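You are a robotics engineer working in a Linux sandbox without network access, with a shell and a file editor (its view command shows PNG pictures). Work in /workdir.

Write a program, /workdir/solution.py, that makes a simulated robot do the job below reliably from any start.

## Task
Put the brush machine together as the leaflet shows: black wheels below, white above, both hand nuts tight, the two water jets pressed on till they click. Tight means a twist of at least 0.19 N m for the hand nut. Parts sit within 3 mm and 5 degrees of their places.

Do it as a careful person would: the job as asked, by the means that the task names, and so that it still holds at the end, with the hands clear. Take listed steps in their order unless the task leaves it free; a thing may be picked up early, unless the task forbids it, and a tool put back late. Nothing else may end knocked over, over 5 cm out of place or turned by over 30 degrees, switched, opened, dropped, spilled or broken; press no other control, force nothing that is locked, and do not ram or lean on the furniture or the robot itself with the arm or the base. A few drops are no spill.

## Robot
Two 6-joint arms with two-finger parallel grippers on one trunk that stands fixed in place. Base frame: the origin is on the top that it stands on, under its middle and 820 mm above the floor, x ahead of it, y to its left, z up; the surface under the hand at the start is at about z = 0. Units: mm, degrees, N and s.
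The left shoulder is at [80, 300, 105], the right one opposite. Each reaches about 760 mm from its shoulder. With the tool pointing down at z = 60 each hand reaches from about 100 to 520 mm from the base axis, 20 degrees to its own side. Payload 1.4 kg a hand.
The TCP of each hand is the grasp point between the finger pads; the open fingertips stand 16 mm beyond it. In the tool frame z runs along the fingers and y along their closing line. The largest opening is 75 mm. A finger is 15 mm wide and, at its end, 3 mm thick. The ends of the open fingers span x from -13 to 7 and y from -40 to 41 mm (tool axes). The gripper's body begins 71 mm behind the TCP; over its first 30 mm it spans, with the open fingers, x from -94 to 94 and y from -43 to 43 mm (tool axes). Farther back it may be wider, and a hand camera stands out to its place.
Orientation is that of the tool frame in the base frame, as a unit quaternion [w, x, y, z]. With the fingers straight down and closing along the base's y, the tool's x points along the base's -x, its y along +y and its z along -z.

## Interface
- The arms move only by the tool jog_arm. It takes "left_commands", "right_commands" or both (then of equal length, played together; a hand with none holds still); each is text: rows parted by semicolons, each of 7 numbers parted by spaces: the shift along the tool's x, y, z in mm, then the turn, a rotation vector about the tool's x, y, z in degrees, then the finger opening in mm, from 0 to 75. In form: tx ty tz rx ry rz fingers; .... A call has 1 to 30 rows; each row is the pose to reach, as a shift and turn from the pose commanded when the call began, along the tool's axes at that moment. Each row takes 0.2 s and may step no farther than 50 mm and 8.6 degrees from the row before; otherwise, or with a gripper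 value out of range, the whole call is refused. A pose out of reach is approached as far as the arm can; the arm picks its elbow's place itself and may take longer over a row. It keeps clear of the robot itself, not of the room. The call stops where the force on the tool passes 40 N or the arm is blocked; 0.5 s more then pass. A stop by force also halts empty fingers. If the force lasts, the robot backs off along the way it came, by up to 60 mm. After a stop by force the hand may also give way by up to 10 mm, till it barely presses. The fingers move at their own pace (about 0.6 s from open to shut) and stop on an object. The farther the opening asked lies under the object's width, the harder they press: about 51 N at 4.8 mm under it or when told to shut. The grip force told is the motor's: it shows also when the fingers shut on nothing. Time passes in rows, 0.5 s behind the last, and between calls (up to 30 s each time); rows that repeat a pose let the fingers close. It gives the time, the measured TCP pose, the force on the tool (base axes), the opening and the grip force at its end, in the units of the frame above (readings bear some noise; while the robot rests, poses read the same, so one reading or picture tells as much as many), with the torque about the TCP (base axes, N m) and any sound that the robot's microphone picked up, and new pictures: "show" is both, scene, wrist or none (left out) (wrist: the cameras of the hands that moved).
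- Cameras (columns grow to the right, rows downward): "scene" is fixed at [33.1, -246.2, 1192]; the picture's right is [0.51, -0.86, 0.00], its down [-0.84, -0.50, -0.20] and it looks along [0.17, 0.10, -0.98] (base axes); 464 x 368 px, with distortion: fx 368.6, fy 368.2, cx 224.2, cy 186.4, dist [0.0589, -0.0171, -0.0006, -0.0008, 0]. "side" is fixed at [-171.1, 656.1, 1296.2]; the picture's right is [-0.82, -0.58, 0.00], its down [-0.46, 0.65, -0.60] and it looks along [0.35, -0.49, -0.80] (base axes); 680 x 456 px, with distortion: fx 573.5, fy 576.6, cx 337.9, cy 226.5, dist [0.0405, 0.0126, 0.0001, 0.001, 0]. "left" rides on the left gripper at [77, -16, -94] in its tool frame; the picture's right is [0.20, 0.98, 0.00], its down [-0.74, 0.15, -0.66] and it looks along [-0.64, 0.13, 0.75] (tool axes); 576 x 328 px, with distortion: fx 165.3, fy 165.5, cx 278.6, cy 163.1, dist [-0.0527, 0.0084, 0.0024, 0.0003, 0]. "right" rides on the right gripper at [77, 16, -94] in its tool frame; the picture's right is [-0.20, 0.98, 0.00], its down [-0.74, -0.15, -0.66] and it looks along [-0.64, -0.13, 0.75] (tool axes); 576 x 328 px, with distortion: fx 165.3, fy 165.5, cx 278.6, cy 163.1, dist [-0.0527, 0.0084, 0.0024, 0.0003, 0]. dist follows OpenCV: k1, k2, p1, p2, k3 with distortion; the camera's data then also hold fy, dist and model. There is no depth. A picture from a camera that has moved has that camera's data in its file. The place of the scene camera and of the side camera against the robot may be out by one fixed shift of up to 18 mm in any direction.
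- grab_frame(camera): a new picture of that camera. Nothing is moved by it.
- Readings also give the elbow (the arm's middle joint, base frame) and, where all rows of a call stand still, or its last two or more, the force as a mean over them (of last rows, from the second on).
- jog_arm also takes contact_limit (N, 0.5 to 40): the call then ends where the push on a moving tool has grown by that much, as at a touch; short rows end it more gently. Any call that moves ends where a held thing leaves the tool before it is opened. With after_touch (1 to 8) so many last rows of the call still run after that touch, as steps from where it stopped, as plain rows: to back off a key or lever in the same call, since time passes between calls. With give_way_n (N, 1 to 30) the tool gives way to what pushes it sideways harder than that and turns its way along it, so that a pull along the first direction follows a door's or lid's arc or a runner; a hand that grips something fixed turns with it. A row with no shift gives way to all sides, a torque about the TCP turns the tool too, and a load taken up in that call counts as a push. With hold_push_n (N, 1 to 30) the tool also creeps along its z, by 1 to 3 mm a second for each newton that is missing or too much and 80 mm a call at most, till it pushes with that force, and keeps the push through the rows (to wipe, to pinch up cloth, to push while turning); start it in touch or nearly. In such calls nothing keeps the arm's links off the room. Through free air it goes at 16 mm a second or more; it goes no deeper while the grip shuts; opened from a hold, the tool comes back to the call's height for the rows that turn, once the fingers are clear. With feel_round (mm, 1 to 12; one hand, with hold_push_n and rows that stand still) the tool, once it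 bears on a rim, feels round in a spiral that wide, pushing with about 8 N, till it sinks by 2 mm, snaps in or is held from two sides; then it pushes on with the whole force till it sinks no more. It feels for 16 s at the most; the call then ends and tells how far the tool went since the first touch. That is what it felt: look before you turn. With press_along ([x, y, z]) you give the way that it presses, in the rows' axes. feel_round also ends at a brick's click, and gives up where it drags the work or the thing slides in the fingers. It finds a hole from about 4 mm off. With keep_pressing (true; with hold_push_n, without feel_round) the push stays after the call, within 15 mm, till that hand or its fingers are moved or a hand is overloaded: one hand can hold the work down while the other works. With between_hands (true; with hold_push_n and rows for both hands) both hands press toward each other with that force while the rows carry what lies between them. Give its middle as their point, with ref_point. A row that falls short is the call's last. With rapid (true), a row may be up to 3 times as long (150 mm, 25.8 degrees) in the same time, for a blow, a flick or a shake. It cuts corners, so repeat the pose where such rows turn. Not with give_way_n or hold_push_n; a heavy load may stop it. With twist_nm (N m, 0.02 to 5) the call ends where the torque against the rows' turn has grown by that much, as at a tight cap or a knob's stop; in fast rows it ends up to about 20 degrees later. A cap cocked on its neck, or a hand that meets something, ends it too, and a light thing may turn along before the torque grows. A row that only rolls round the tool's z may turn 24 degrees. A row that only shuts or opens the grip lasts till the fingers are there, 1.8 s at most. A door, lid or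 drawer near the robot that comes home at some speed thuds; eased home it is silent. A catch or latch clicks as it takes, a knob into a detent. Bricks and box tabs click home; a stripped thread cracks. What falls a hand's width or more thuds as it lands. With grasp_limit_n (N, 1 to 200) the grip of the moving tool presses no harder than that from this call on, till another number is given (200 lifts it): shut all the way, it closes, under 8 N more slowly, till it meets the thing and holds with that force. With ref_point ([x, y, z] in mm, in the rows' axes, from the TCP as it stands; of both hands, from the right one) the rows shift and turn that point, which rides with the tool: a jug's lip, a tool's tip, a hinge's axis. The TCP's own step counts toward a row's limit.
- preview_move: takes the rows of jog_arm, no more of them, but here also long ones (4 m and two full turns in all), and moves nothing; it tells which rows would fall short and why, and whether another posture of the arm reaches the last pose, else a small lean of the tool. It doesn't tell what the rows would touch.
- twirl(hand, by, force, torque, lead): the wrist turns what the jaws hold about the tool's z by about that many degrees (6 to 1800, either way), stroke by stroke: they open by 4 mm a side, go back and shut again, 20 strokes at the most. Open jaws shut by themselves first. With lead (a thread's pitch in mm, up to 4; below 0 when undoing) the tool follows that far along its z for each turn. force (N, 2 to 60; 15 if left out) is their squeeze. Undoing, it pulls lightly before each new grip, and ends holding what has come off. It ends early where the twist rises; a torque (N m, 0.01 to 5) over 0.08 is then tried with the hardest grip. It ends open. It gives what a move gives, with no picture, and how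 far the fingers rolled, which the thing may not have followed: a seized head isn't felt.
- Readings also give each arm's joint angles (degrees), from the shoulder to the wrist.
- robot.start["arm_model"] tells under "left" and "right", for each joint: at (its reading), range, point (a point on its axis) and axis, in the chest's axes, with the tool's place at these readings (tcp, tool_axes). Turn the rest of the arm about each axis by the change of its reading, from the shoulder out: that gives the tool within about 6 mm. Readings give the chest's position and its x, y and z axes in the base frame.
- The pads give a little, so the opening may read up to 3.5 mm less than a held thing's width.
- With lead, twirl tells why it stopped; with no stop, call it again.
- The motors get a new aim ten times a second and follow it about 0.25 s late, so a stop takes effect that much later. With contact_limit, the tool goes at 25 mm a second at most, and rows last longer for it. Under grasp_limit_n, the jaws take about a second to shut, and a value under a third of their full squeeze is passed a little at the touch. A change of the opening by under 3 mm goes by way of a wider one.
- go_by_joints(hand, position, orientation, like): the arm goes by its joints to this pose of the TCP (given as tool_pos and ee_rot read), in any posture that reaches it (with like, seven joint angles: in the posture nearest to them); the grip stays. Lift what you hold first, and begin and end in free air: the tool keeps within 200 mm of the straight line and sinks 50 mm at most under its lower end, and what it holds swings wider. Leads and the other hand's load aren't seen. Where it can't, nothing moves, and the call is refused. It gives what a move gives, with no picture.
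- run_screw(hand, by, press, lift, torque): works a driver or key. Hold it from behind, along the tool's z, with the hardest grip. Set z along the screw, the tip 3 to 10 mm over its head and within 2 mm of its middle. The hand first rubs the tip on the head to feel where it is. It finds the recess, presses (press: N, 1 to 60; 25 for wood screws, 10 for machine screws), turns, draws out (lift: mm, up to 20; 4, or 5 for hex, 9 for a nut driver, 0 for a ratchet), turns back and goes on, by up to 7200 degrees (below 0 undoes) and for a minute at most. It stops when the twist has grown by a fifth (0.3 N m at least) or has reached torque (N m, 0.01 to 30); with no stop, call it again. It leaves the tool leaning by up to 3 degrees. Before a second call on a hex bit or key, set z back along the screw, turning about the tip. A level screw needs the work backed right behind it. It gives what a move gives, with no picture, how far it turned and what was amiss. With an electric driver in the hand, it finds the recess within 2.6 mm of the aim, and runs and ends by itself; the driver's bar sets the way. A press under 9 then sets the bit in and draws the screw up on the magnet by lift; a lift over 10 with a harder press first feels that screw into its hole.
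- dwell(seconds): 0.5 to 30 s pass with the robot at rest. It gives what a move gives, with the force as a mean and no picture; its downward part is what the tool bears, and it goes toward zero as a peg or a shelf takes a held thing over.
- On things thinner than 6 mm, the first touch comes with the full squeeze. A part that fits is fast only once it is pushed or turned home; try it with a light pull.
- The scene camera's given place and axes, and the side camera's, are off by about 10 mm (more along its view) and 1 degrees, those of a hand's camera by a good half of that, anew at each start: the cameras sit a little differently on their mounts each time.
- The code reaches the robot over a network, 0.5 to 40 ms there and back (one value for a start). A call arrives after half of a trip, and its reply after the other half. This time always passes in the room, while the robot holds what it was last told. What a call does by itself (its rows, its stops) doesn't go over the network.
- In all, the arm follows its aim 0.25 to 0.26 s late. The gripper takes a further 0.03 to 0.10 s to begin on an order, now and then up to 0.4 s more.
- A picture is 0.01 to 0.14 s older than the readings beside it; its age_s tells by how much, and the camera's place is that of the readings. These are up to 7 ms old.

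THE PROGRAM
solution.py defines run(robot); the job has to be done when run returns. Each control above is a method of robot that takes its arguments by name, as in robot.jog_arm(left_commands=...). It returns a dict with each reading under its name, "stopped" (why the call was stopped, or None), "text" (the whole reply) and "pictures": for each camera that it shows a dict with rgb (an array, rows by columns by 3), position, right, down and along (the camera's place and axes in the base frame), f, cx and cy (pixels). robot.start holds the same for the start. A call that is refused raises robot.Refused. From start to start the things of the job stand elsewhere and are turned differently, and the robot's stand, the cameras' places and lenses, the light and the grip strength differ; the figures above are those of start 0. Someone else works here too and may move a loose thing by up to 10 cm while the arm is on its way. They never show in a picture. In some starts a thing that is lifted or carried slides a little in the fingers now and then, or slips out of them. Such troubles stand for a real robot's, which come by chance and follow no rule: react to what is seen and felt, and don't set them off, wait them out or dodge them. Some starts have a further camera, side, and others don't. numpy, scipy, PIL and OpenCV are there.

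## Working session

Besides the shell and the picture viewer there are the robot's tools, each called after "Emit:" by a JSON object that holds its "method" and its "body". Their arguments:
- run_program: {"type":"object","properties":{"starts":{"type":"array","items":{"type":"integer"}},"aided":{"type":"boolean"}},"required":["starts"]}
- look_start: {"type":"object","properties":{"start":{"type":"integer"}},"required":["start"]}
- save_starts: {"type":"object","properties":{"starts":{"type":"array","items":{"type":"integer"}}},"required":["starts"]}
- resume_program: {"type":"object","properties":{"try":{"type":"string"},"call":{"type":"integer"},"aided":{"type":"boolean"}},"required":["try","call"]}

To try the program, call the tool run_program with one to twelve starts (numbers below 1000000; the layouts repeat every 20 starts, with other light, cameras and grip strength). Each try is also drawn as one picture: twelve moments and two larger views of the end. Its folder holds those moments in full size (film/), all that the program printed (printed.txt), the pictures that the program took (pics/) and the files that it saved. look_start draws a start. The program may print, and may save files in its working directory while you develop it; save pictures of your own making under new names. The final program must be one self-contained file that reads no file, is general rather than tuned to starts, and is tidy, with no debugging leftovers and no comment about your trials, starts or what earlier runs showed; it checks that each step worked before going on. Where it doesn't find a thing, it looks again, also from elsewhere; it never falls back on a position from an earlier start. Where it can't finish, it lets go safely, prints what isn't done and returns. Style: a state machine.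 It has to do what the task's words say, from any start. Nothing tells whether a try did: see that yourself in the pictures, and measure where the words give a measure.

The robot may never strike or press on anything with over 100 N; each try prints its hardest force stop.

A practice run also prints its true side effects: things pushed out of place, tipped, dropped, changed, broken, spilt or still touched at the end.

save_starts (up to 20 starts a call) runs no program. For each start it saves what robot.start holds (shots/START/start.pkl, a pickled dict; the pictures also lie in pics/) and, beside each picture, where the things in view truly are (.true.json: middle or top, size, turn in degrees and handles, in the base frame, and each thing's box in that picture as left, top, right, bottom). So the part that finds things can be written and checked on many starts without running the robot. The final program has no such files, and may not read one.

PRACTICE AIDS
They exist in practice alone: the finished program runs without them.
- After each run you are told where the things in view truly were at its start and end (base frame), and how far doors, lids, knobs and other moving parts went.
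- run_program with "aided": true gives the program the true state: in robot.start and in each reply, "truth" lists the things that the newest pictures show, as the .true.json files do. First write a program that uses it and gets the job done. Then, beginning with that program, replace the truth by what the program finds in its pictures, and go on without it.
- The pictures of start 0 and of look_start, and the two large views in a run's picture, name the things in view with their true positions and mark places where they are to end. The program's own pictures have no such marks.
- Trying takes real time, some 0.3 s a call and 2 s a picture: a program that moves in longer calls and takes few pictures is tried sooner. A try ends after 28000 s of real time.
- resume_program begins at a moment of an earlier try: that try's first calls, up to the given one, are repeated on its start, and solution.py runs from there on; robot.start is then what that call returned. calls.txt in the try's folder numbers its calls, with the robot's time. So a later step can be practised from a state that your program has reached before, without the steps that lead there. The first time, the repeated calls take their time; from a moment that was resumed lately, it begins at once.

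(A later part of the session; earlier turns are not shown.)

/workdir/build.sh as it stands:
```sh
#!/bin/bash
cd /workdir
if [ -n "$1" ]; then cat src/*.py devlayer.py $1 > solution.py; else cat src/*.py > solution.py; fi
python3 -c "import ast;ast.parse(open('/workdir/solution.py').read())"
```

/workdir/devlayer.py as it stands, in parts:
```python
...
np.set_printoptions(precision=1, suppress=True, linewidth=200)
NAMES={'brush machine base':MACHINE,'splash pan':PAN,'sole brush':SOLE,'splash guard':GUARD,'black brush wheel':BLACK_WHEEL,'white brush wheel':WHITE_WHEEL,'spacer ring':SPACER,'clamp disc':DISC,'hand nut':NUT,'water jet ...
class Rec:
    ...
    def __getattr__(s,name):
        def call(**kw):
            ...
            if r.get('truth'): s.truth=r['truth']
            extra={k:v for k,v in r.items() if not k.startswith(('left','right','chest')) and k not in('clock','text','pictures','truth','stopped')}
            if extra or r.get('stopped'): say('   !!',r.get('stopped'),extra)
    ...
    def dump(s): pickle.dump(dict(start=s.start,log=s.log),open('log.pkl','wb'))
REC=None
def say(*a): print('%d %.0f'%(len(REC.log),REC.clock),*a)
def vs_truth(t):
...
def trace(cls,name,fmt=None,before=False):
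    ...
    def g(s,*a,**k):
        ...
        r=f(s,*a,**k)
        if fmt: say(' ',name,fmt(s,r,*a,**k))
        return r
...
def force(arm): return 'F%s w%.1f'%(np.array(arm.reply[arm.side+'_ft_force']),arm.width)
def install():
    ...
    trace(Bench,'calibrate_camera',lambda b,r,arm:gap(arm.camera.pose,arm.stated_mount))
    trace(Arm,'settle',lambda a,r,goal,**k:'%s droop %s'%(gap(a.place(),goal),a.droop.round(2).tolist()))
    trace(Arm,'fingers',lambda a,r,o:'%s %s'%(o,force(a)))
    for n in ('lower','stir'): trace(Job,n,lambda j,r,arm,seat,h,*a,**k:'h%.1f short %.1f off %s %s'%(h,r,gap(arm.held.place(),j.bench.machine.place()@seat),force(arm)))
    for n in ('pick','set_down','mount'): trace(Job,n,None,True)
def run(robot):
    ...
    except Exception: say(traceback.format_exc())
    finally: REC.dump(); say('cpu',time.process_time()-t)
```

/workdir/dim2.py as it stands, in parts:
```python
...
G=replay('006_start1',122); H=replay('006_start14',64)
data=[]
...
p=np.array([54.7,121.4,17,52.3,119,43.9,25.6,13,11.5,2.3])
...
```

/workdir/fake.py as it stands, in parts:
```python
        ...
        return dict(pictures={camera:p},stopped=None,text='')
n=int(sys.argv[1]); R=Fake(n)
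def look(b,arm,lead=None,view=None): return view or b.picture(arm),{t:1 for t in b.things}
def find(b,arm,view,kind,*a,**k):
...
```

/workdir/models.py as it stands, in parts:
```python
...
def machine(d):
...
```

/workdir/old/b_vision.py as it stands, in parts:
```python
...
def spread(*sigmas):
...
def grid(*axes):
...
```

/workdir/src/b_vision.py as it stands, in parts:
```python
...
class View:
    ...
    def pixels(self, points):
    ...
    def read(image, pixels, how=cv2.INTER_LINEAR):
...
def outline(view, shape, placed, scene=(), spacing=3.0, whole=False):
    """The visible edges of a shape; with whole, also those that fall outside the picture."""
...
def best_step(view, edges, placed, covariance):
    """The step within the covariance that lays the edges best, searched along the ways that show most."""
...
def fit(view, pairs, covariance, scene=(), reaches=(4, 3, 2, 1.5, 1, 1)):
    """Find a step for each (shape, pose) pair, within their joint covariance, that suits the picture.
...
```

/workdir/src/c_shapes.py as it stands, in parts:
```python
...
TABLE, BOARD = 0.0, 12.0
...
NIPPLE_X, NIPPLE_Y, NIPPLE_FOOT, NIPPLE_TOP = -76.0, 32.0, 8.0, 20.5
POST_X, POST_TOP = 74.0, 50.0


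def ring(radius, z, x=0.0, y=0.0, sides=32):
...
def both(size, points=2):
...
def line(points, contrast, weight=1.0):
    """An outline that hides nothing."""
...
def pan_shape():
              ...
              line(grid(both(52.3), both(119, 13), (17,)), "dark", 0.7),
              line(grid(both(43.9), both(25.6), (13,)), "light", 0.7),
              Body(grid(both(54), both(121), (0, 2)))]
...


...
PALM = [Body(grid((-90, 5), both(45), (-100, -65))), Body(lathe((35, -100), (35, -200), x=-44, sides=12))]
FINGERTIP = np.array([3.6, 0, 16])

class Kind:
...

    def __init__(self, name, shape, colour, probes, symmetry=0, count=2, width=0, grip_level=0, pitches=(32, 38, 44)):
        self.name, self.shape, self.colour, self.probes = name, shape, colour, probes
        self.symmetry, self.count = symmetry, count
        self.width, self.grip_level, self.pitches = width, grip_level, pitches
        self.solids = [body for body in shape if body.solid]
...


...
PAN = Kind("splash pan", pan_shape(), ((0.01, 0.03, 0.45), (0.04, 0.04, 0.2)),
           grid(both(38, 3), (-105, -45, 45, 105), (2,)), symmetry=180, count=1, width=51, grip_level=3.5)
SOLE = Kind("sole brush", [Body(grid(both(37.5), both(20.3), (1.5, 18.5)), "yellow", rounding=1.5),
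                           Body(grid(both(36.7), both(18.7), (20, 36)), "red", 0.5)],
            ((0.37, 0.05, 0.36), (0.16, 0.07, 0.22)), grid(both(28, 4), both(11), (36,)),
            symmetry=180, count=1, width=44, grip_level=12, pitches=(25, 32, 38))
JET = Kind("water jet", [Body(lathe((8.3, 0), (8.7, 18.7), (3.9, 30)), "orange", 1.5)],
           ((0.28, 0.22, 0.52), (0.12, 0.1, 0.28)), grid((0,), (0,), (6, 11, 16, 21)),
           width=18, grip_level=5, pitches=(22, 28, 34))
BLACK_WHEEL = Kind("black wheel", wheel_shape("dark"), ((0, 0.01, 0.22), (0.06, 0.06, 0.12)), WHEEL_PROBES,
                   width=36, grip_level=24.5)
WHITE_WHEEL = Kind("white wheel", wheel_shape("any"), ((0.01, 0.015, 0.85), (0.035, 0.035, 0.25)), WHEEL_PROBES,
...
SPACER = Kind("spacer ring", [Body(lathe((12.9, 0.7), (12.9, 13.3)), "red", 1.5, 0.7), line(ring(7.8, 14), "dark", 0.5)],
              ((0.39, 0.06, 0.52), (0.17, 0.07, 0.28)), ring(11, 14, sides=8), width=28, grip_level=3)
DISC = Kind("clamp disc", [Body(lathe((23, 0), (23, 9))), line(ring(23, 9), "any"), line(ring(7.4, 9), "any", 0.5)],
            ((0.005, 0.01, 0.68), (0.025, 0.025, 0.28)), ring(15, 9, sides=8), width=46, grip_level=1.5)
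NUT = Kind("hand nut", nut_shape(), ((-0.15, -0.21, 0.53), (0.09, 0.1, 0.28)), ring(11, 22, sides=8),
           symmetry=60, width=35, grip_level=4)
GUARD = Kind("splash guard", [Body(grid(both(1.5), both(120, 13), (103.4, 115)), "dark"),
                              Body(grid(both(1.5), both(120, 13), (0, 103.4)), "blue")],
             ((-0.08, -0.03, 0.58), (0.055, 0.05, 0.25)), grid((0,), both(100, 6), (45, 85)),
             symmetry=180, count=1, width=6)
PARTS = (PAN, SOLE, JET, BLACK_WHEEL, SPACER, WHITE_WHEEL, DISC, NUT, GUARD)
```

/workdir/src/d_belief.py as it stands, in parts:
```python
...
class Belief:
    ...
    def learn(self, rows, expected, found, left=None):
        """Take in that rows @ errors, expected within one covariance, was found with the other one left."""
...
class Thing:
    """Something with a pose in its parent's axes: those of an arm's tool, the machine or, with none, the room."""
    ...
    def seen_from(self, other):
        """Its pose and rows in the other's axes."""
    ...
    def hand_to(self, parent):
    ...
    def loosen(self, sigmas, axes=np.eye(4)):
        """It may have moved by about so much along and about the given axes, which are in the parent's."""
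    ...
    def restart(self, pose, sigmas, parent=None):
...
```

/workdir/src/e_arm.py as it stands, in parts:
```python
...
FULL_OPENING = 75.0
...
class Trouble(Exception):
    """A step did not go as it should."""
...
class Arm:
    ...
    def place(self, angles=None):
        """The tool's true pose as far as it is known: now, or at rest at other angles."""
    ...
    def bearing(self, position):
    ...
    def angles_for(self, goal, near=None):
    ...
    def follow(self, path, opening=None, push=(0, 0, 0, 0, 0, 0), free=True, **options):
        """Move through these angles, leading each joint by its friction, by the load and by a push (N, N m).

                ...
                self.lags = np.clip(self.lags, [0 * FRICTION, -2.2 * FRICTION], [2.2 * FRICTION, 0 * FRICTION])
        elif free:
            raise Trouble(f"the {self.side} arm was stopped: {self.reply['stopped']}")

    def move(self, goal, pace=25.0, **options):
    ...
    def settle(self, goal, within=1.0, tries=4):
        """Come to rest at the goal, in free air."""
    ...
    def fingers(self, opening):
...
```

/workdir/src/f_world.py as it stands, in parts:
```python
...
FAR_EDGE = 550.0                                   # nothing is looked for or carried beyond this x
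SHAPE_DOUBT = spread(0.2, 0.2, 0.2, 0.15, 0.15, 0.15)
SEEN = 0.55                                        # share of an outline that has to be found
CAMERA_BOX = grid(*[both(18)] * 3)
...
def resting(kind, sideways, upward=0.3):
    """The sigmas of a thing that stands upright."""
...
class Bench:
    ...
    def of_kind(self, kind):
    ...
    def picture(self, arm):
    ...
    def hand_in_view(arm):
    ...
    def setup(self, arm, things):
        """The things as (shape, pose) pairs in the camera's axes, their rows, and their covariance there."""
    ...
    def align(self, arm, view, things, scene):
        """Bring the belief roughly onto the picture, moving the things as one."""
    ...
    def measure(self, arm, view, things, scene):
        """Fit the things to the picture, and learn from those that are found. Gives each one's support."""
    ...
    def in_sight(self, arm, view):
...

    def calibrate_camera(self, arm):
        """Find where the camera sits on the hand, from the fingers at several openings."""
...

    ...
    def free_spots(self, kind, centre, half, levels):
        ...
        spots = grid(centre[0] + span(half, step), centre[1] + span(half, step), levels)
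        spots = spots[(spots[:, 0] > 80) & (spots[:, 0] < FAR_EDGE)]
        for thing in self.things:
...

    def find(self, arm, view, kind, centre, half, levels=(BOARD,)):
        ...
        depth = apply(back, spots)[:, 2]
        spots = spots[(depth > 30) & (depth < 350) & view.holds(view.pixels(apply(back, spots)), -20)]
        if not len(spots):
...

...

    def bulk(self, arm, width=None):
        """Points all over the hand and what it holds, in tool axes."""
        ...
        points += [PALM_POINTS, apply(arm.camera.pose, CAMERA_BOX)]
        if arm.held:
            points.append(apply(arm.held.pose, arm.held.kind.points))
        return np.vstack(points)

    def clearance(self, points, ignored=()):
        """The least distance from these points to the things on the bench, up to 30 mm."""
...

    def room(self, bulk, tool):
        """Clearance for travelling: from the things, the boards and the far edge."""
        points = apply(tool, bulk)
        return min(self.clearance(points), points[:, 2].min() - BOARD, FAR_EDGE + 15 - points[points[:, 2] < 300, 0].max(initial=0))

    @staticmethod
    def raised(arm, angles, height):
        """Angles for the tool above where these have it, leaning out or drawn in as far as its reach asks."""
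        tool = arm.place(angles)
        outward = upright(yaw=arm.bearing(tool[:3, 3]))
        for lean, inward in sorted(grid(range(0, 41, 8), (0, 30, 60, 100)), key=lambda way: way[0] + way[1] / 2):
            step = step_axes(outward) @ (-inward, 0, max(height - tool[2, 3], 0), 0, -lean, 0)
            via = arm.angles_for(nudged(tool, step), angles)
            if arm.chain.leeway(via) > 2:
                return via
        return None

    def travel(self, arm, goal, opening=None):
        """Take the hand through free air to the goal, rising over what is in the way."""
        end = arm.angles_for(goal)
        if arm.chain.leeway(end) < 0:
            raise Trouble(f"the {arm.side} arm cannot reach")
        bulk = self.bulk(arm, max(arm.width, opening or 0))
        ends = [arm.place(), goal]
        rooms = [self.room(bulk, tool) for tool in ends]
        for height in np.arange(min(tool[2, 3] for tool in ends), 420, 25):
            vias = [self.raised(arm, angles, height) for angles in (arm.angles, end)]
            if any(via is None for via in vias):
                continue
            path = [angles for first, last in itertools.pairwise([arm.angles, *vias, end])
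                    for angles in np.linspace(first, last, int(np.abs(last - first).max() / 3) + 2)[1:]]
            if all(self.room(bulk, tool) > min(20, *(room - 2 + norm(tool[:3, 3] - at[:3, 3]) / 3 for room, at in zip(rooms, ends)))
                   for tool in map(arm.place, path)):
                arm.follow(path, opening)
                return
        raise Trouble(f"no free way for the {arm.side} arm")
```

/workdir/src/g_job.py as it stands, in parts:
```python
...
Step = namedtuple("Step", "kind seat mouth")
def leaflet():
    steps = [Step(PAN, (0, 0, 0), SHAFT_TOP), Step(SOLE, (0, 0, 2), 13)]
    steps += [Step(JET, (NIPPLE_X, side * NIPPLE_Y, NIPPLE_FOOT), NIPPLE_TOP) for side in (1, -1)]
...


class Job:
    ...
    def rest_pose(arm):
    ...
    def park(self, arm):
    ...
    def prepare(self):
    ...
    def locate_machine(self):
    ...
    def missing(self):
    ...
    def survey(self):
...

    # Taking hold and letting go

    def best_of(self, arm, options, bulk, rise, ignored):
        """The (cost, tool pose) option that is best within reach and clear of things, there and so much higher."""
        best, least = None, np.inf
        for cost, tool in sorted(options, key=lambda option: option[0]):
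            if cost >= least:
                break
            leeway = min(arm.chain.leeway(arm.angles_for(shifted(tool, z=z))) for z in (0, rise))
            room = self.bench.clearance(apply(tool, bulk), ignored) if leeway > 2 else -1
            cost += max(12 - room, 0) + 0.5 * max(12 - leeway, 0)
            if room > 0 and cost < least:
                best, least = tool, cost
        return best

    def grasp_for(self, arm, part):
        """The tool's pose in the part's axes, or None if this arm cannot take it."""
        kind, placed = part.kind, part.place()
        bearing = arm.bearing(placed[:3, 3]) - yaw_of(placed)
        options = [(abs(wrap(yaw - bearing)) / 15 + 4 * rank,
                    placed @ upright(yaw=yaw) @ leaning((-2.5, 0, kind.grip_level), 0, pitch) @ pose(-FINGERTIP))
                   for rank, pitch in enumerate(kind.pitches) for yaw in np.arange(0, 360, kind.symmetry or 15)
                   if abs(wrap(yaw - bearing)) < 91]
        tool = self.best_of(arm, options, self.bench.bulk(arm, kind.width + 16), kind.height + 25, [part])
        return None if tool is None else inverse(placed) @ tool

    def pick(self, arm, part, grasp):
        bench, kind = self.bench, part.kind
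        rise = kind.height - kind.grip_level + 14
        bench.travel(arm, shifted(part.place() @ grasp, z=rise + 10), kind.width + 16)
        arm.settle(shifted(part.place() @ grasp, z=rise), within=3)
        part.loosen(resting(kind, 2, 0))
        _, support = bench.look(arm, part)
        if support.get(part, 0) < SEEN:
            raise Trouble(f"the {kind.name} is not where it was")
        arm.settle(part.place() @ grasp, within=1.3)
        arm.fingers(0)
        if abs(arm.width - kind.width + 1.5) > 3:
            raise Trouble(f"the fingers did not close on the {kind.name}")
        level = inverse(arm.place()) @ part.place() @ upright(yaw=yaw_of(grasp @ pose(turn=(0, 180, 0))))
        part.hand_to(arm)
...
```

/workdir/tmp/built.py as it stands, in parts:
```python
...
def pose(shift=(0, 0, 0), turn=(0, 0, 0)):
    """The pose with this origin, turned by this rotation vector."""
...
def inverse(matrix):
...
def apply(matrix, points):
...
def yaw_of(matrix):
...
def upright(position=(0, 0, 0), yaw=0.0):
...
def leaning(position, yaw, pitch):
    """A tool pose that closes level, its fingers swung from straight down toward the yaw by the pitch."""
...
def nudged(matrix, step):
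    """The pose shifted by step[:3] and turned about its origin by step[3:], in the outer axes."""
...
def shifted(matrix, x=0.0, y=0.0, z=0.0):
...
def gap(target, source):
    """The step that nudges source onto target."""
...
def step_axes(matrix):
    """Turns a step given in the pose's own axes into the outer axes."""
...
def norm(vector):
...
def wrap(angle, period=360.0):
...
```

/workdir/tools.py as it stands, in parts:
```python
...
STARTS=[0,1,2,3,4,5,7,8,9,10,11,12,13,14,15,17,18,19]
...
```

View /workdir/tmp/v.png

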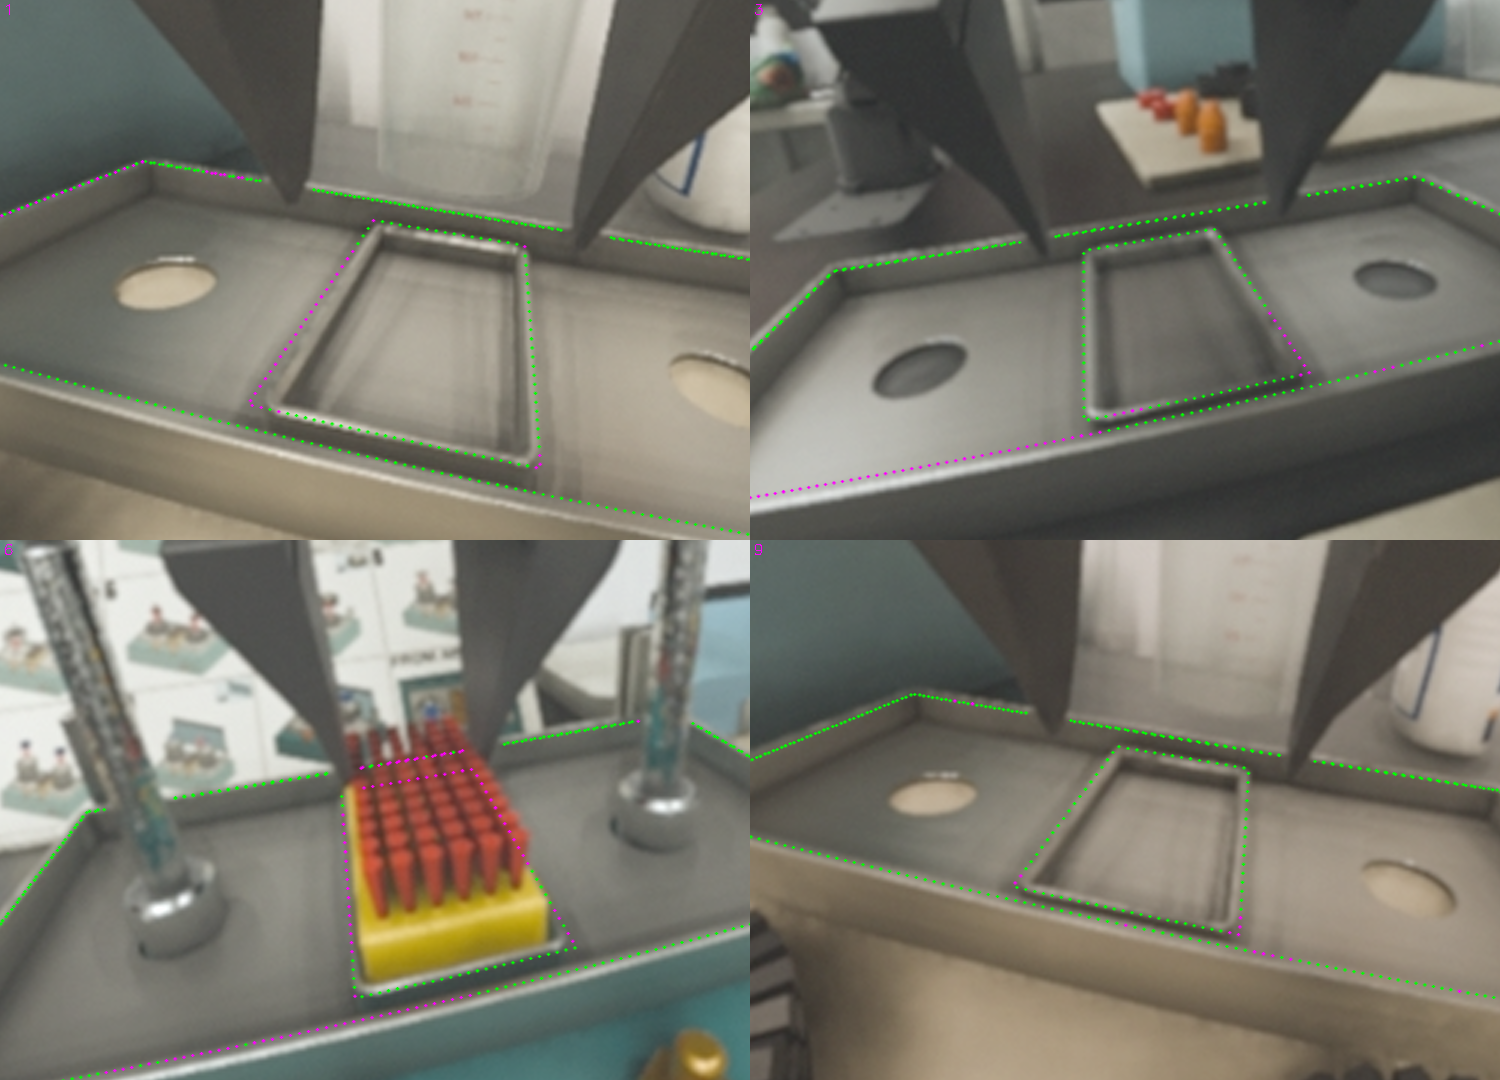

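```bash
cd /workdir && cat > dim3.py <<'EOF'
exec(open('dim2.py').read().split("globals().update")[0])
from scipy.optimize import least_squares
obs={1:[(268,412),(535,462),(378,226),(527,247)],3:[(1085-750,415),(1298-750,378),(1087-750,252),(1213-750,231)],9:[(1024-750,885-540),(1233-750,925-540),(1120-750,747-540),(1246-750,768-540)]}
def res(p):
    r=[]
    for k,o in obs.items():
        v,T,_=data[k]; px=v.pixels(G['apply'](T,G['grid']((-p[0],p[0]),(-p[1],p[1]),(p[2],))))
        for x,y in o:
            q=np.array([420-(x+.5)/3-.5,220-(y+.5)/3-.5]); r+=list(px[np.linalg.norm(px-q,axis=1).argmin()]-q)
    return r
s=least_squares(res,[44,25,12]); print(s.x,np.round(s.fun,1))
EOF
python3 dim3.py
```

```text
[42.3 24.1 12.5] [ 2.8  2.7  1.4 -0.2  0.3  0.1  2.2 -0.7 -2.6 -0.6 -1.2  1.9 -0.6 -0.   0.2 -0.1  2.2  0.5  1.4 -1.2  0.9 -0.9  1.4 -1. ]
```

```bash
cd /workdir && cat > ed.py <<'EOF'
def sub(path,old,new,count=1):
    path='/workdir/'+path; s=open(path).read(); assert old in s,(path,old[:60]); open(path,'w').write(s.replace(old,new,count))
def between(path,a,b,new):
    path='/workdir/'+path; s=open(path).read(); i=s.index(a); j=s.index(b,i) if b else len(s); open(path,'w').write(s[:i]+new+s[j:])
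V,C,B,A,W,J='src/b_vision.py','src/c_shapes.py','src/d_belief.py','src/e_arm.py','src/f_world.py','src/g_job.py'
EOF
python3 - <<'EOF'
from ed import *
sub(C,"line(grid(both(43.9), both(25.6), (13,)), \"light\", 0.7)","line(grid(both(43.3), both(25), (FENCE_TOP,)), \"light\", 0.7)")
sub(C,"POST_X, POST_TOP = 74.0, 50.0\n","POST_X, POST_TOP = 74.0, 50.0\nFENCE_TOP = 12.5\n")
sub(C,"FINGERTIP = np.array([3.6, 0, 16])","HEEL, TOE = np.array([6.0, 0, 16]), np.array([-11.0, 0, 16])     # the fingertip's corners; the heel is on the camera's side")
sub(C,"width=0, grip_level=0, pitches=(32, 38, 44)):","width=0, grip_level=0,\n                 pitches=(32, 38, 44), weight=0.4):")
sub(C,"self.width, self.grip_level, self.pitches = width, grip_level, pitches","self.width, self.grip_level, self.pitches, self.weight = width, grip_level, pitches, weight")
sub(C,"width=51, grip_level=3.5)","width=51, grip_level=3, weight=3)")
sub(C,"width=44, grip_level=12,","width=44, grip_level=6,")
sub(C,"width=18, grip_level=5,","width=18, grip_level=3,")
sub(C,"width=36, grip_level=24.5)","width=36, grip_level=23.5)",2)
sub(C,"width=28, grip_level=3)","width=28, grip_level=1.5)")
sub(C,"width=46, grip_level=1.5)","width=46, grip_level=0.5)")
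sub(C,"width=35, grip_level=4)","width=35, grip_level=4, pitches=(36, 40, 44))")
sub(C,"symmetry=180, count=1, width=6)","symmetry=180, count=1, width=6, grip_level=102, pitches=(-38,), weight=1)")
between(W,"    def look(","    def calibrate_camera",'''    def around(self, arm, view, thing):
        """All else that the picture may show, as (shape, pose) pairs."""
        others = [other for other in self.in_sight(arm, view) if other is not thing]
        return self.hand_in_view(arm) + [(other.kind.shape, other.seen_from(arm.camera)[0]) for other in others]

    def retrace(self, arm, view, thing, sigmas, axes):
        """Follow the thing by about so much along the axes (as in Thing.loosen), if the picture shows it moved."""
        scene = self.around(arm, view, thing)
        pairs, rows, expected = self.setup(arm, [thing])
        (shape, placed), = pairs
        edges = outline(view, shape, placed, scene, 4)
        if len(edges.points) < 10:
            return False
        turned = step_axes(placed @ inverse(thing.pose) @ axes)
        wide = expected + turned @ spread(*sigmas) @ turned.T
        step = best_step(view, edges, placed, wide)
        stayed, moved = fit(view, pairs, expected, scene), fit(view, [(shape, nudged(placed, step))], wide, scene)
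        if moved.support[0] < max(stayed.support[0] + 0.12, SEEN):
            return False
        thing.loosen(sigmas, axes)
        self.belief.learn(rows, wide, step + moved.steps)
        return True

    def look(self, arm, lead=None, view=None):
        """Take a picture and learn from it. A leading thing is first searched for within its whole doubt."""
        view = view or self.picture(arm)
        if arm.held:
            self.retrace(arm, view, arm.held, (6, 0.1, 6, 0.1, 7, 0.1), np.eye(4))
        if lead:
            self.align(arm, view, [lead], self.around(arm, view, lead))
        return view, self.measure(arm, view, self.in_sight(arm, view), self.hand_in_view(arm))

''')
sub(W,"SEEN = 0.55 ","SEEN = 0.5  ")
sub(W,"spots[:, 0] < FAR_EDGE)]","spots[:, 0] < FAR_EDGE + 10 - kind.points[:, :2].max(0).min())]")
sub(W,"(depth < 350)","(depth < 300)")
between(W,"    def room(",None,'''    def room(self, bulk, tool):
        """Clearance for travelling: from the things, the boards and the far edge."""
        points = apply(tool, bulk)
        return min(self.clearance(points), points[:, 2].min() - BOARD, FAR_EDGE + 25 - points[:, 0].max())

    @staticmethod
    def raised(arm, angles, height, inward):
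        """Angles for the tool above where these have it and drawn in, leaning out as far as its reach asks."""
        tool = arm.place(angles)
        outward = upright(yaw=arm.bearing(tool[:3, 3]))
        for lean, more in sorted(grid(range(0, 41, 8), (0, 30, 60, 100)), key=lambda way: way[0] + way[1] / 2):
            step = step_axes(outward) @ (-inward - more, 0, max(height - tool[2, 3], 0), 0, -lean, 0)
            via = arm.angles_for(nudged(tool, step), angles)
            if arm.chain.leeway(via) > 2:
                return via
        return None

    def travel(self, arm, goal, opening=None):
        """Take the hand through free air to the goal, rising over what is in the way."""
        end = arm.angles_for(goal)
        if arm.chain.leeway(end) < 0:
            raise Trouble(f"the {arm.side} arm cannot reach")
        bulk = self.bulk(arm, max(arm.width, opening or 0))
        ends = [arm.place(), goal]
        rooms = [self.room(bulk, tool) for tool in ends]
        ways = grid(np.arange(min(tool[2, 3] for tool in ends), 420, 25), (0, 70, 140))
        for height, inward in sorted(ways, key=lambda way: way[0] + 2 * way[1]):
            vias = [self.raised(arm, angles, height, inward) for angles in (arm.angles, end)]
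            if any(via is None for via in vias):
                continue
            path = [angles for first, last in itertools.pairwise([arm.angles, *vias, end])
                    for angles in np.linspace(first, last, int(np.abs(last - first).max() / 4) + 2)[1:]]
            if all(self.room(bulk, tool) > min(20, *(room - 3 + norm(tool[:3, 3] - at[:3, 3]) / 6 for room, at in zip(rooms, ends)))
                   for tool in map(arm.place, path)):
                arm.follow(path, opening)
                return
        raise Trouble(f"no free way for the {arm.side} arm")


''')
sub(J,"Step(SOLE, (0, 0, 2), 13)","Step(SOLE, (0, 0, 2), FENCE_TOP)")
between(J,"    # Taking hold and letting go",None,'''    # Taking hold and letting go

    def best_of(self, arm, options, bulk, rise, ignored=()):
        """The best (cost, tool pose) option that is in reach and clear of things, there and so much higher."""
        best = np.inf, None
        for cost, tool in sorted(options, key=lambda option: option[0]):
            if cost >= best[0]:
                break
            leeway = min(arm.chain.leeway(arm.angles_for(shifted(tool, z=z))) for z in (0, rise))
            room = self.bench.clearance(apply(tool, bulk), ignored) if leeway > 2 else -1
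            cost += max(12 - room, 0) + 0.5 * max(12 - leeway, 0)
            if room > 1 and cost < best[0]:
                best = cost, tool
        return best

    @staticmethod
    def awkwardness(arm, tool):
        return abs(wrap(yaw_of(tool @ pose(turn=(0, 180, 0))) - arm.bearing(tool[:3, 3]))) / 15

    def grasp_for(self, arm, part, pitch):
        """The cost and the tool's pose in the part's axes of the best way for this arm to take it."""
        kind, placed = part.kind, part.place()
        if kind is GUARD:
            grasps = [upright(yaw=yaw) @ leaning((-90, 0, kind.grip_level), 0, pitch) @ pose(-TOE) for yaw in (90, -90)]
        else:
            grasps = [upright(yaw=yaw) @ leaning((-3.5, 0, kind.grip_level), 0, pitch) @ pose(-HEEL)
                      for yaw in np.arange(0, 360, kind.symmetry or 15)]
        options = [(self.awkwardness(arm, placed @ grasp), placed @ grasp) for grasp in grasps]
        cost, tool = self.best_of(arm, [option for option in options if option[0] < 8],
                                  self.bench.bulk(arm, kind.width + 16), 45, [part])
        return cost, None if tool is None else inverse(placed) @ tool

    def landing_for(self, arm, kind, grasp, places, rise):
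        """The cost and the part's pose of the best way to put it, so grasped, in one of the places."""
        tools = [placed @ upright(yaw=yaw) @ grasp for placed in places for yaw in np.arange(0, 360, kind.symmetry or 10)]
        options = [(self.awkwardness(arm, tool), tool) for tool in tools]
        hand = self.bench.bulk(arm, kind.width + 16, laden=False)
        cost, tool = self.best_of(arm, [option for option in options if option[0] < 8], hand[hand[:, 2] < -20], rise)
        return cost, None if tool is None else tool @ inverse(grasp)

    def seat_for(self, arm, step, grasp):
        return self.landing_for(arm, step.kind, grasp, [self.bench.machine.place() @ pose(step.seat)], step.mouth - step.seat[2] + 15)

    def plan(self, step):
        """The part, the arm and the grasp for the step, and whether that arm can also mount it."""
        parts = [part for part in self.bench.of_kind(step.kind) if not part.parent]
        plans = []
        for part, arm, (rank, pitch) in itertools.product(parts, (self.right, self.left), enumerate(step.kind.pitches)):
            cost, grasp = self.grasp_for(arm, part, pitch)
            if grasp is not None:
                cost += self.seat_for(arm, step, grasp)[0] + rank + 5 * (arm is self.left)
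                plans.append((cost, part, arm, grasp, True))
        if not any(cost < 25 for cost, *_ in plans):
            for part, (rank, pitch) in itertools.product(parts, enumerate((14, 22, 30))):
                cost, grasp = self.grasp_for(self.left, part, pitch)
                plans.append((25 + cost + rank, part, self.left, grasp, False))
        cost, *plan = min(plans, key=lambda plan: plan[0], default=(np.inf,))
        if cost == np.inf:
            raise Trouble(f"the {step.kind.name} cannot be taken")
        return plan

    def pick(self, arm, part, grasp):
        bench, kind = self.bench, part.kind
        rise = kind.height - kind.grip_level + 14
        bench.travel(arm, shifted(part.place() @ grasp, z=rise + 6), kind.width + 16)
        part.loosen(resting(kind, 2, 0))
        _, support = bench.look(arm, part)
        if support.get(part, 0) < SEEN:
            raise Trouble(f"the {kind.name} is not where it was")
        arm.settle(shifted(part.place() @ grasp, z=rise), within=2)
        arm.move(shifted(part.place() @ grasp, z=3), pace=5, contact_limit=15)
        bench.look(arm)
        arm.settle(part.place() @ grasp, within=1.0, tries=2)
        arm.fingers(0)
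        if abs(arm.width - kind.width + 1.5) > 3:
            raise Trouble(f"the fingers did not close on the {kind.name}")
        level = inverse(arm.place()) @ part.place() @ upright(yaw=yaw_of(grasp @ pose(turn=(0, 180, 0))))
        part.hand_to(arm)
        arm.held = part
        part.pose[1, 3] = 0
        part.loosen((1.0, 0.3, 0.3, 0.3, 0.7, 1.0 if kind.symmetry else 0), level)
        bench.look(arm)
        arm.move(shifted(arm.place(), z=45 if kind is GUARD else 30), pace=8)

    def check_hold(self, arm):
        """See that the held part is still in the fingers, and where."""
        part = arm.held
        part.loosen((0.5, 0.1, 0.5, 0.1, 0.5, 0.1))
        _, support = self.bench.look(arm)
        if support.get(part, 0) < 0.7 * SEEN or arm.width < part.kind.width / 3:
            raise Trouble(f"the {part.kind.name} has slipped")

    def holding(self, arm, placed):
        """The tool's pose that has the held part at this one."""
        return placed @ inverse(arm.held.pose)

    def let_go(self, arm):
        part = arm.held
        part.hand_to(None)
        arm.held = None
        arm.fingers(min(part.kind.width + 16, FULL_OPENING))
        return part

    def set_down(self, arm):
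        """Stand the held part on the table between the arms."""
        bench, part = self.bench, arm.held
        spots = [upright((*apply(bench.machine.place(), (x, 222, 0))[:2], TABLE), 90) for x in (-130, -90, -50)]
        _, placed = self.landing_for(arm, part.kind, inverse(part.pose), spots, 40)
        if placed is None:
            raise Trouble(f"there is no room to set the {part.kind.name} down")
        bench.travel(arm, self.holding(arm, shifted(placed, z=40)))
        self.check_hold(arm)
        arm.settle(self.holding(arm, shifted(placed, z=12)), within=2)
        arm.move(self.holding(arm, shifted(placed, z=-3)), pace=3, free=False)
        self.let_go(arm)
        part.restart(upright((*part.pose[:2, 3], TABLE), yaw_of(part.pose)), resting(part.kind, 3))
        arm.move(shifted(arm.place(), z=part.kind.height - part.kind.grip_level + 30), pace=10)

    # Fitting. A seat is the part's pose in the machine's axes; heights are counted from it.

    def over(self, arm, seat, height):
        return self.holding(arm, shifted(self.bench.machine.place() @ seat, z=height))

    def line_up(self, arm, seat, height):
        """Hold the part still at this height, in line with its seat as the camera sees it."""
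        for _ in range(3):
            arm.settle(self.over(arm, seat, height), within=0.7)
            self.check_hold(arm)
            miss = gap(shifted(self.bench.machine.place() @ seat, z=height), arm.held.place())
            if norm(miss[:2]) < 0.8 and abs(miss[2]) < 2:
                break

    def height_over(self, arm, seat):
        return (inverse(self.bench.machine.place() @ seat) @ arm.held.place())[2, 3]

    def lower(self, arm, seat, height, pace=2, **options):
        """Lower the part toward this height, and tell how far short of it it ends."""
        arm.move(self.over(arm, seat, height), pace=pace, free=False, **options)
        return self.height_over(arm, seat) - height

    def stir(self, arm, seat, height, radius):
        """Circle with the part, bearing down lightly, so that it finds its way."""
        centre, path, angles = self.over(arm, seat, height), [], arm.angles
        for share in np.arange(1, 25) / 24:
            size = radius * min(3 * share, 1, 6 * (1 - share))
            angles = arm.angles_for(shifted(centre, size * np.cos(6 * np.pi * share), size * np.sin(6 * np.pi * share)), angles)
            path.append(angles)
        arm.follow(path, free=False)
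        return self.height_over(arm, seat) - height

    def sink(self, arm, seat, height, **options):
        short = self.lower(arm, seat, height, **options)
        for radius in (2, 3.5, 5):
            if short < 3:
                return True
            target = max(height, height + short - 8)
            if self.stir(arm, seat, target, radius) < 3 and target > height:
                short = self.lower(arm, seat, height, **options)
            else:
                short = self.height_over(arm, seat) - height
        return short < 3

    def bring(self, arm, step):
        """Carry the held part to just over the mouth of its guide. Gives its seat and the mouth's height."""
        mouth = step.mouth - step.seat[2]
        _, placed = self.seat_for(arm, step, inverse(arm.held.pose))
        if placed is None:
            raise Trouble(f"the {step.kind.name} cannot be brought to its place")
        seat = inverse(self.bench.machine.place()) @ placed
        self.bench.travel(arm, self.over(arm, seat, mouth + 15))
        self.check_hold(arm)
        self.line_up(arm, seat, mouth + 5)
        return seat, mouth

    def leave(self, arm, seat):
        part = self.let_go(arm)
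        turned = yaw_of(inverse(self.bench.machine.place()) @ part.pose)
        part.restart(upright(seat[:3, 3], turned), resting(part.kind, 0.5, 0.5), self.bench.machine)
        back = arm.place()[:3, 2] * (-1, -1, 0)
        arm.move(shifted(arm.place(), z=part.kind.height - part.kind.grip_level + 8), pace=8)
        arm.move(shifted(arm.place(), *(35 * back / norm(back))[:2], 10))

    def mount(self, arm, step):
        seat, mouth = self.bring(arm, step)
        end = FENCE_TOP - step.seat[2] - SOLE.grip_level - 1 if step.kind is SOLE else -1
        if not self.sink(arm, seat, max(mouth - 9, end)):
            raise Trouble(f"the {step.kind.name} does not go on")
        if mouth - 9 > end and not self.sink(arm, seat, end, pace=5, contact_limit=15):
            raise Trouble(f"the {step.kind.name} does not go down")
        self.leave(arm, seat)


''')
sub(W,"def bulk(self, arm, width=None):","def bulk(self, arm, width=None, laden=True):")
sub(W,"        if arm.held:\n            points.append","        if arm.held and laden:\n            points.append")
sub(A,'''        elif free:
''','''        elif free and "contact_limit" not in options:
''')
s=open('devlayer.py').read()
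s=s.replace("def say(*a): print('%d %.0f'%(len(REC.log),REC.clock),*a)","LINES=[]\ndef say(*a): LINES.append(' '.join(['%d %.0f'%(len(REC.log),REC.clock),*map(str,a)]))")
s=s.replace("'truth','stopped')}","'truth','stopped','taken')}")
s=s.replace("'%s droop %s'%(gap(a.place(),goal),a.droop.round(2).tolist())","gap(a.place(),goal)")
s=s.replace("    finally: REC.dump(); say('cpu',time.process_time()-t)","    finally:\n        REC.dump(); say('cpu %.0f'%(time.process_time()-t)); open('trace.txt','w').write('\\n'.join(LINES)+'\\n'); print(LINES[-2][-200:])")
s=s.replace("    for n in ('pick'","    trace(Bench,'retrace',lambda b,r,arm,v,t,*a:'MOVED '+short(t) if r else None)\n    trace(Arm,'move',lambda a,r,goal,**k:'%s %s'%(gap(a.place(),goal),force(a) if k.get('free')==False else ''))\n    for n in ('pick'")
s=s.replace("        if fmt: say(' ',name,fmt(s,r,*a,**k))","        t=fmt(s,r,*a,**k) if fmt else None\n        if t is not None: say(' ',name,t)")
s=s.replace("    trace(Arm,'settle',lambda a,r,goal,**k:gap(a.place(),goal))\n","")
s+='''def which(robot):
    p=[x for x in robot.start['truth'] if x['name']=='splash pan'][0]['centre']
    return min(PANS,key=lambda k:norm(np.array(PANS[k])-p[:2]))
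def fetch(j,step):
    while True:
        part,arm,grasp,direct=j.plan(step); other=j.left if arm is j.right else j.right
        if norm(gap(j.rest_pose(other),other.place())[:3])>30: j.park(other)
        j.pick(arm,part,grasp)
        if direct: return arm
        j.set_down(arm)
'''
from tools import truth,STARTS
s+='PANS=%r\n'%{n:[x for x in truth(n) if x['name']=='splash pan'][0]['centre'][:2] for n in STARTS}
open('devlayer.py','w').write(s)
EOF
tail -1 devlayer.py
cat > e6.py <<'EOF'
def tr(name): return [(x['centre'],x['yaw'],x['tilt']) for x in REC.truth if name in x['name']]
def jet(j,step):
    arm=fetch(j,step); seat,mouth=j.bring(arm,step)
    j.lower(arm,seat,4); j.bench.look(arm)
    for f in (5,10,15,20,25,30):
        j.lower(arm,seat,j.height_over(arm,seat)-1,push=(0,0,-f,0,0,0)); say('push',f,tr('jet'),REC.log[-1][2].keys()-REC.log[1][2].keys())
        if j.height_over(arm,seat)<0: break
    j.lower(arm,seat,j.height_over(arm,seat)+.5); j.bench.look(arm)
    j.lower(arm,seat,j.height_over(arm,seat)+1,push=(0,0,4,0,0,0)); say('pull',tr('jet'))
    j.lower(arm,seat,j.height_over(arm,seat)-.5)
    j.leave(arm,seat); j.bench.look(arm)
def nut(j,step,n):
    b=j.bench; arm=fetch(j,step); grasp=inverse(arm.held.pose)
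    def tool(yaw,h): return b.machine.place()@upright((*step.seat[:2],step.seat[2]+h),yaw)@grasp
    y0=yaw_of(grasp@pose(turn=(0,180,0)))
    ok=[y for y in range(-90,120,5) if arm.chain.leeway(arm.angles_for(tool(y-y0,25)))>2]; say('range',ok[0],ok[-1])
    hi=ok[-1]-y0; size=120 if ok[-1]-ok[0]>=115 else 60; hi-=max(ok[-1]-ok[0]-size,0)/2
    seat=upright(step.seat,hi)
    b.travel(arm,j.over(arm,seat,40)); j.check_hold(arm); j.line_up(arm,seat,27); grasp=inverse(arm.held.pose)
    j.lower(arm,seat,20); b.look(arm); say(tr('nut'))
    j.lower(arm,seat,15); b.look(arm); say(tr('nut'))
    part=arm.held
    for k in range(n):
        h=j.height_over(arm,seat); path=[]; q=arm.angles
        for y in np.linspace(hi,hi-size,size//7+1)[1:]: q=arm.angles_for(tool(y,h-.5),q); path.append(q)
        arm.follow(path,free=False,push=(0,0,-4,0,0,0),twist_nm=.6)
        say('stroke',k,'h %.1f'%j.height_over(arm,seat),gap(arm.place(),tool(hi-size,h)),force(arm),arm.reply['right_wrist_torque'],tr('nut'))
        if arm.reply['stopped']: b.look(arm); break
        if k<2 or k%4==0: b.look(arm)
        if k==1: j.lower(arm,upright(step.seat,hi-size),j.height_over(arm,seat)+1,push=(0,0,4,0,0,0)); say('pull',tr('nut')); j.lower(arm,upright(step.seat,hi-size),j.height_over(arm,seat)-1)
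        h=j.height_over(arm,seat)
        arm.fingers(56); path=[]; q=arm.angles
        for y in np.linspace(hi-size,hi,size//7+1)[1:]: q=arm.angles_for(tool(y,h+.5),q); path.append(q)
        arm.follow(path,free=False); say('back',gap(arm.place(),tool(hi,h+.5)),tr('nut'))
        arm.fingers(0); part.loosen((1,.3,1,.3,1,1)); b.look(arm); grasp_now=inverse(part.pose); say('regrip',gap(grasp_now,grasp))
    j.let_go(arm); arm.move(shifted(arm.place(),z=25)); b.look(arm)
def dev_run(robot):
    j=Job(robot); b=j.bench; n=which(robot); S=leaflet()
    j.prepare(); j.locate_machine(); j.survey()
    say('missing',[k.name for k in j.missing()]); 
    for t in b.things: say(short(t),vs_truth(t))
    if n in(1,):
        for s in S[2:4]: jet(j,s)
    if n in(2,): nut(j,S[13],12)
    if n in(3,): nut(j,S[12],12)
    if n in(5,7): j.mount(fetch(j,S[14]),S[14]); b.look(j.right)
    if n in(8,):
        for s in (S[4],S[6],S[8],S[10]): arm=fetch(j,s); j.mount(arm,s); b.look(arm)
    if n in(9,):
        for s in (S[5],S[7],S[9],S[11]): arm=fetch(j,s); j.mount(arm,s); b.look(arm)
    if n in(14,):
        for s in S[:2]: arm=fetch(j,s); j.mount(arm,s); b.look(arm)
EOF
./build.sh e6.py
sed -i "s/^n=int(sys.argv\[1\]); R=Fake(n)/n=int(sys.argv[1]); R=Fake(n); R.start['truth']=truth(n)/; s/^import os; os.chdir.*/import os; os.chdir('\/workdir\/tmp'); run(R)/" fake.py
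for n in 1 2 3 5 8 9 14; do echo == $n; python3 fake.py $n; grep -E '>|range' tmp/trace.txt | cut -c1-50 | tr '\n' ';'; tail -1 tmp/trace.txt; done
```

```text
PANS={0: [478.0, 343.0], 1: [470.0, 346.0], 2: [449.0, 336.0], 3: [430.0, 329.0], 4: [443.0, 335.0], 5: [463.0, 325.0], 7: [456.0, 341.0], 8: [480.0, 327.0], 9: [439.0, 337.0], 10: [473.0, 339.0], 11: [470.0, 325.0], 12: [442.0, 332.0], 13: [428.0, 326.0], 14: [440.0, 339.0], 15: [456.0, 330.0], 17: [459.0, 319.0], 18: [456.0, 333.0], 19: [464.0, 340.0]}
== 1
00 solbru:1.00 watjet:1.00 watjet:1.00 blawhe:1.00 blawhe:1.00 sparin:1.00 sparin:1.00 whiwhe:1.00 whiwhe:1.00 cladis:1.00 cladis:1.00 hannut:1.00 hannut:1.00 splgua:1.00 | macbas[12.  34.  -0.5] y0.0
37 68 > pick right water jet ;64 107 > pick left water jet ;90 139 cpu 9
== 2
00 solbru:1.00 watjet:1.00 watjet:1.00 blawhe:1.00 blawhe:1.00 sparin:1.00 sparin:1.00 whiwhe:1.00 whiwhe:1.00 cladis:1.00 cladis:1.00 hannut:1.00 hannut:1.00 splgua:1.00 | macbas[ 0.  22.  -0.5] y0.0
37 69 > pick right hand nut ;46 79 range -40 70;124 215 cpu 7
== 3
    ~~~~~~~~~~~~~~~~~^^^^^^^^^^^^^^^^^^^^^^^^^^^^^^^^^^^^
  File "/workdir/solution.py", line 1113, in travel
    raise Trouble(f"the {arm.side} arm cannot reach")
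Trouble: the right arm cannot reach

11 18 cpu 2
== 5
e j.right
                          ~~~~~~^^^^^^
  File "/workdir/solution.py", line 1259, in plan
    raise Trouble(f"the {step.kind.name} cannot be taken")
Trouble: the splash guard cannot be taken

37 68 cpu 4
== 8
solbru:1.00 watjet:1.00 watjet:1.00 blawhe:1.00 blawhe:1.00 sparin:1.00 sparin:1.00 whiwhe:1.00 whiwhe:1.00 cladis:1.00 cladis:1.00 hannut:1.00 hannut:1.00 splgua:1.00 | macbas[ 42.  -20.   -0.5] y0.0
37 67 > pick left black wheel ;46 76 > set_down left;53 92 > pick right black wheel ;63 106 > mount right black wheel;76 131 > pick left spacer ring ;85 142 > mount left spacer ring;98 166 > pick right white wheel ;107 175 > mount right white wheel;120 195 > pick right clamp disc ;129 207 > mount right clamp disc;142 225 cpu 27
== 9
solbru:1.00 watjet:1.00 watjet:1.00 blawhe:1.00 blawhe:1.00 sparin:1.00 sparin:1.00 whiwhe:1.00 whiwhe:1.00 cladis:1.00 cladis:1.00 hannut:1.00 hannut:1.00 splgua:1.00 | macbas[  0.  -32.   -0.5] y0.0
37 68 > pick left black wheel ;46 77 > set_down left;53 93 > pick right black wheel ;63 108 > mount right black wheel;75 132 > pick left spacer ring ;84 141 > set_down left;91 159 > pick right spacer ring ;101 174 > mount right spacer ring;112 191 > pick right white wheel ;121 204 > mount right white wheel;132 221 > pick right clamp disc ;141 232 > mount right clamp disc;159 252 cpu 33
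== 14
dir/solution.py", line 1425, in g
    r=f(s,*a,**k)
  File "/workdir/solution.py", line 1387, in mount
    raise Trouble(f"the {step.kind.name} does not go on")
Trouble: the splash pan does not go on

37 69 > pick left splash pan ;46 78 > set_down left;53 95 > pick right splash pan ;63 110 > mount right splash pan;85 149 cpu 6
```

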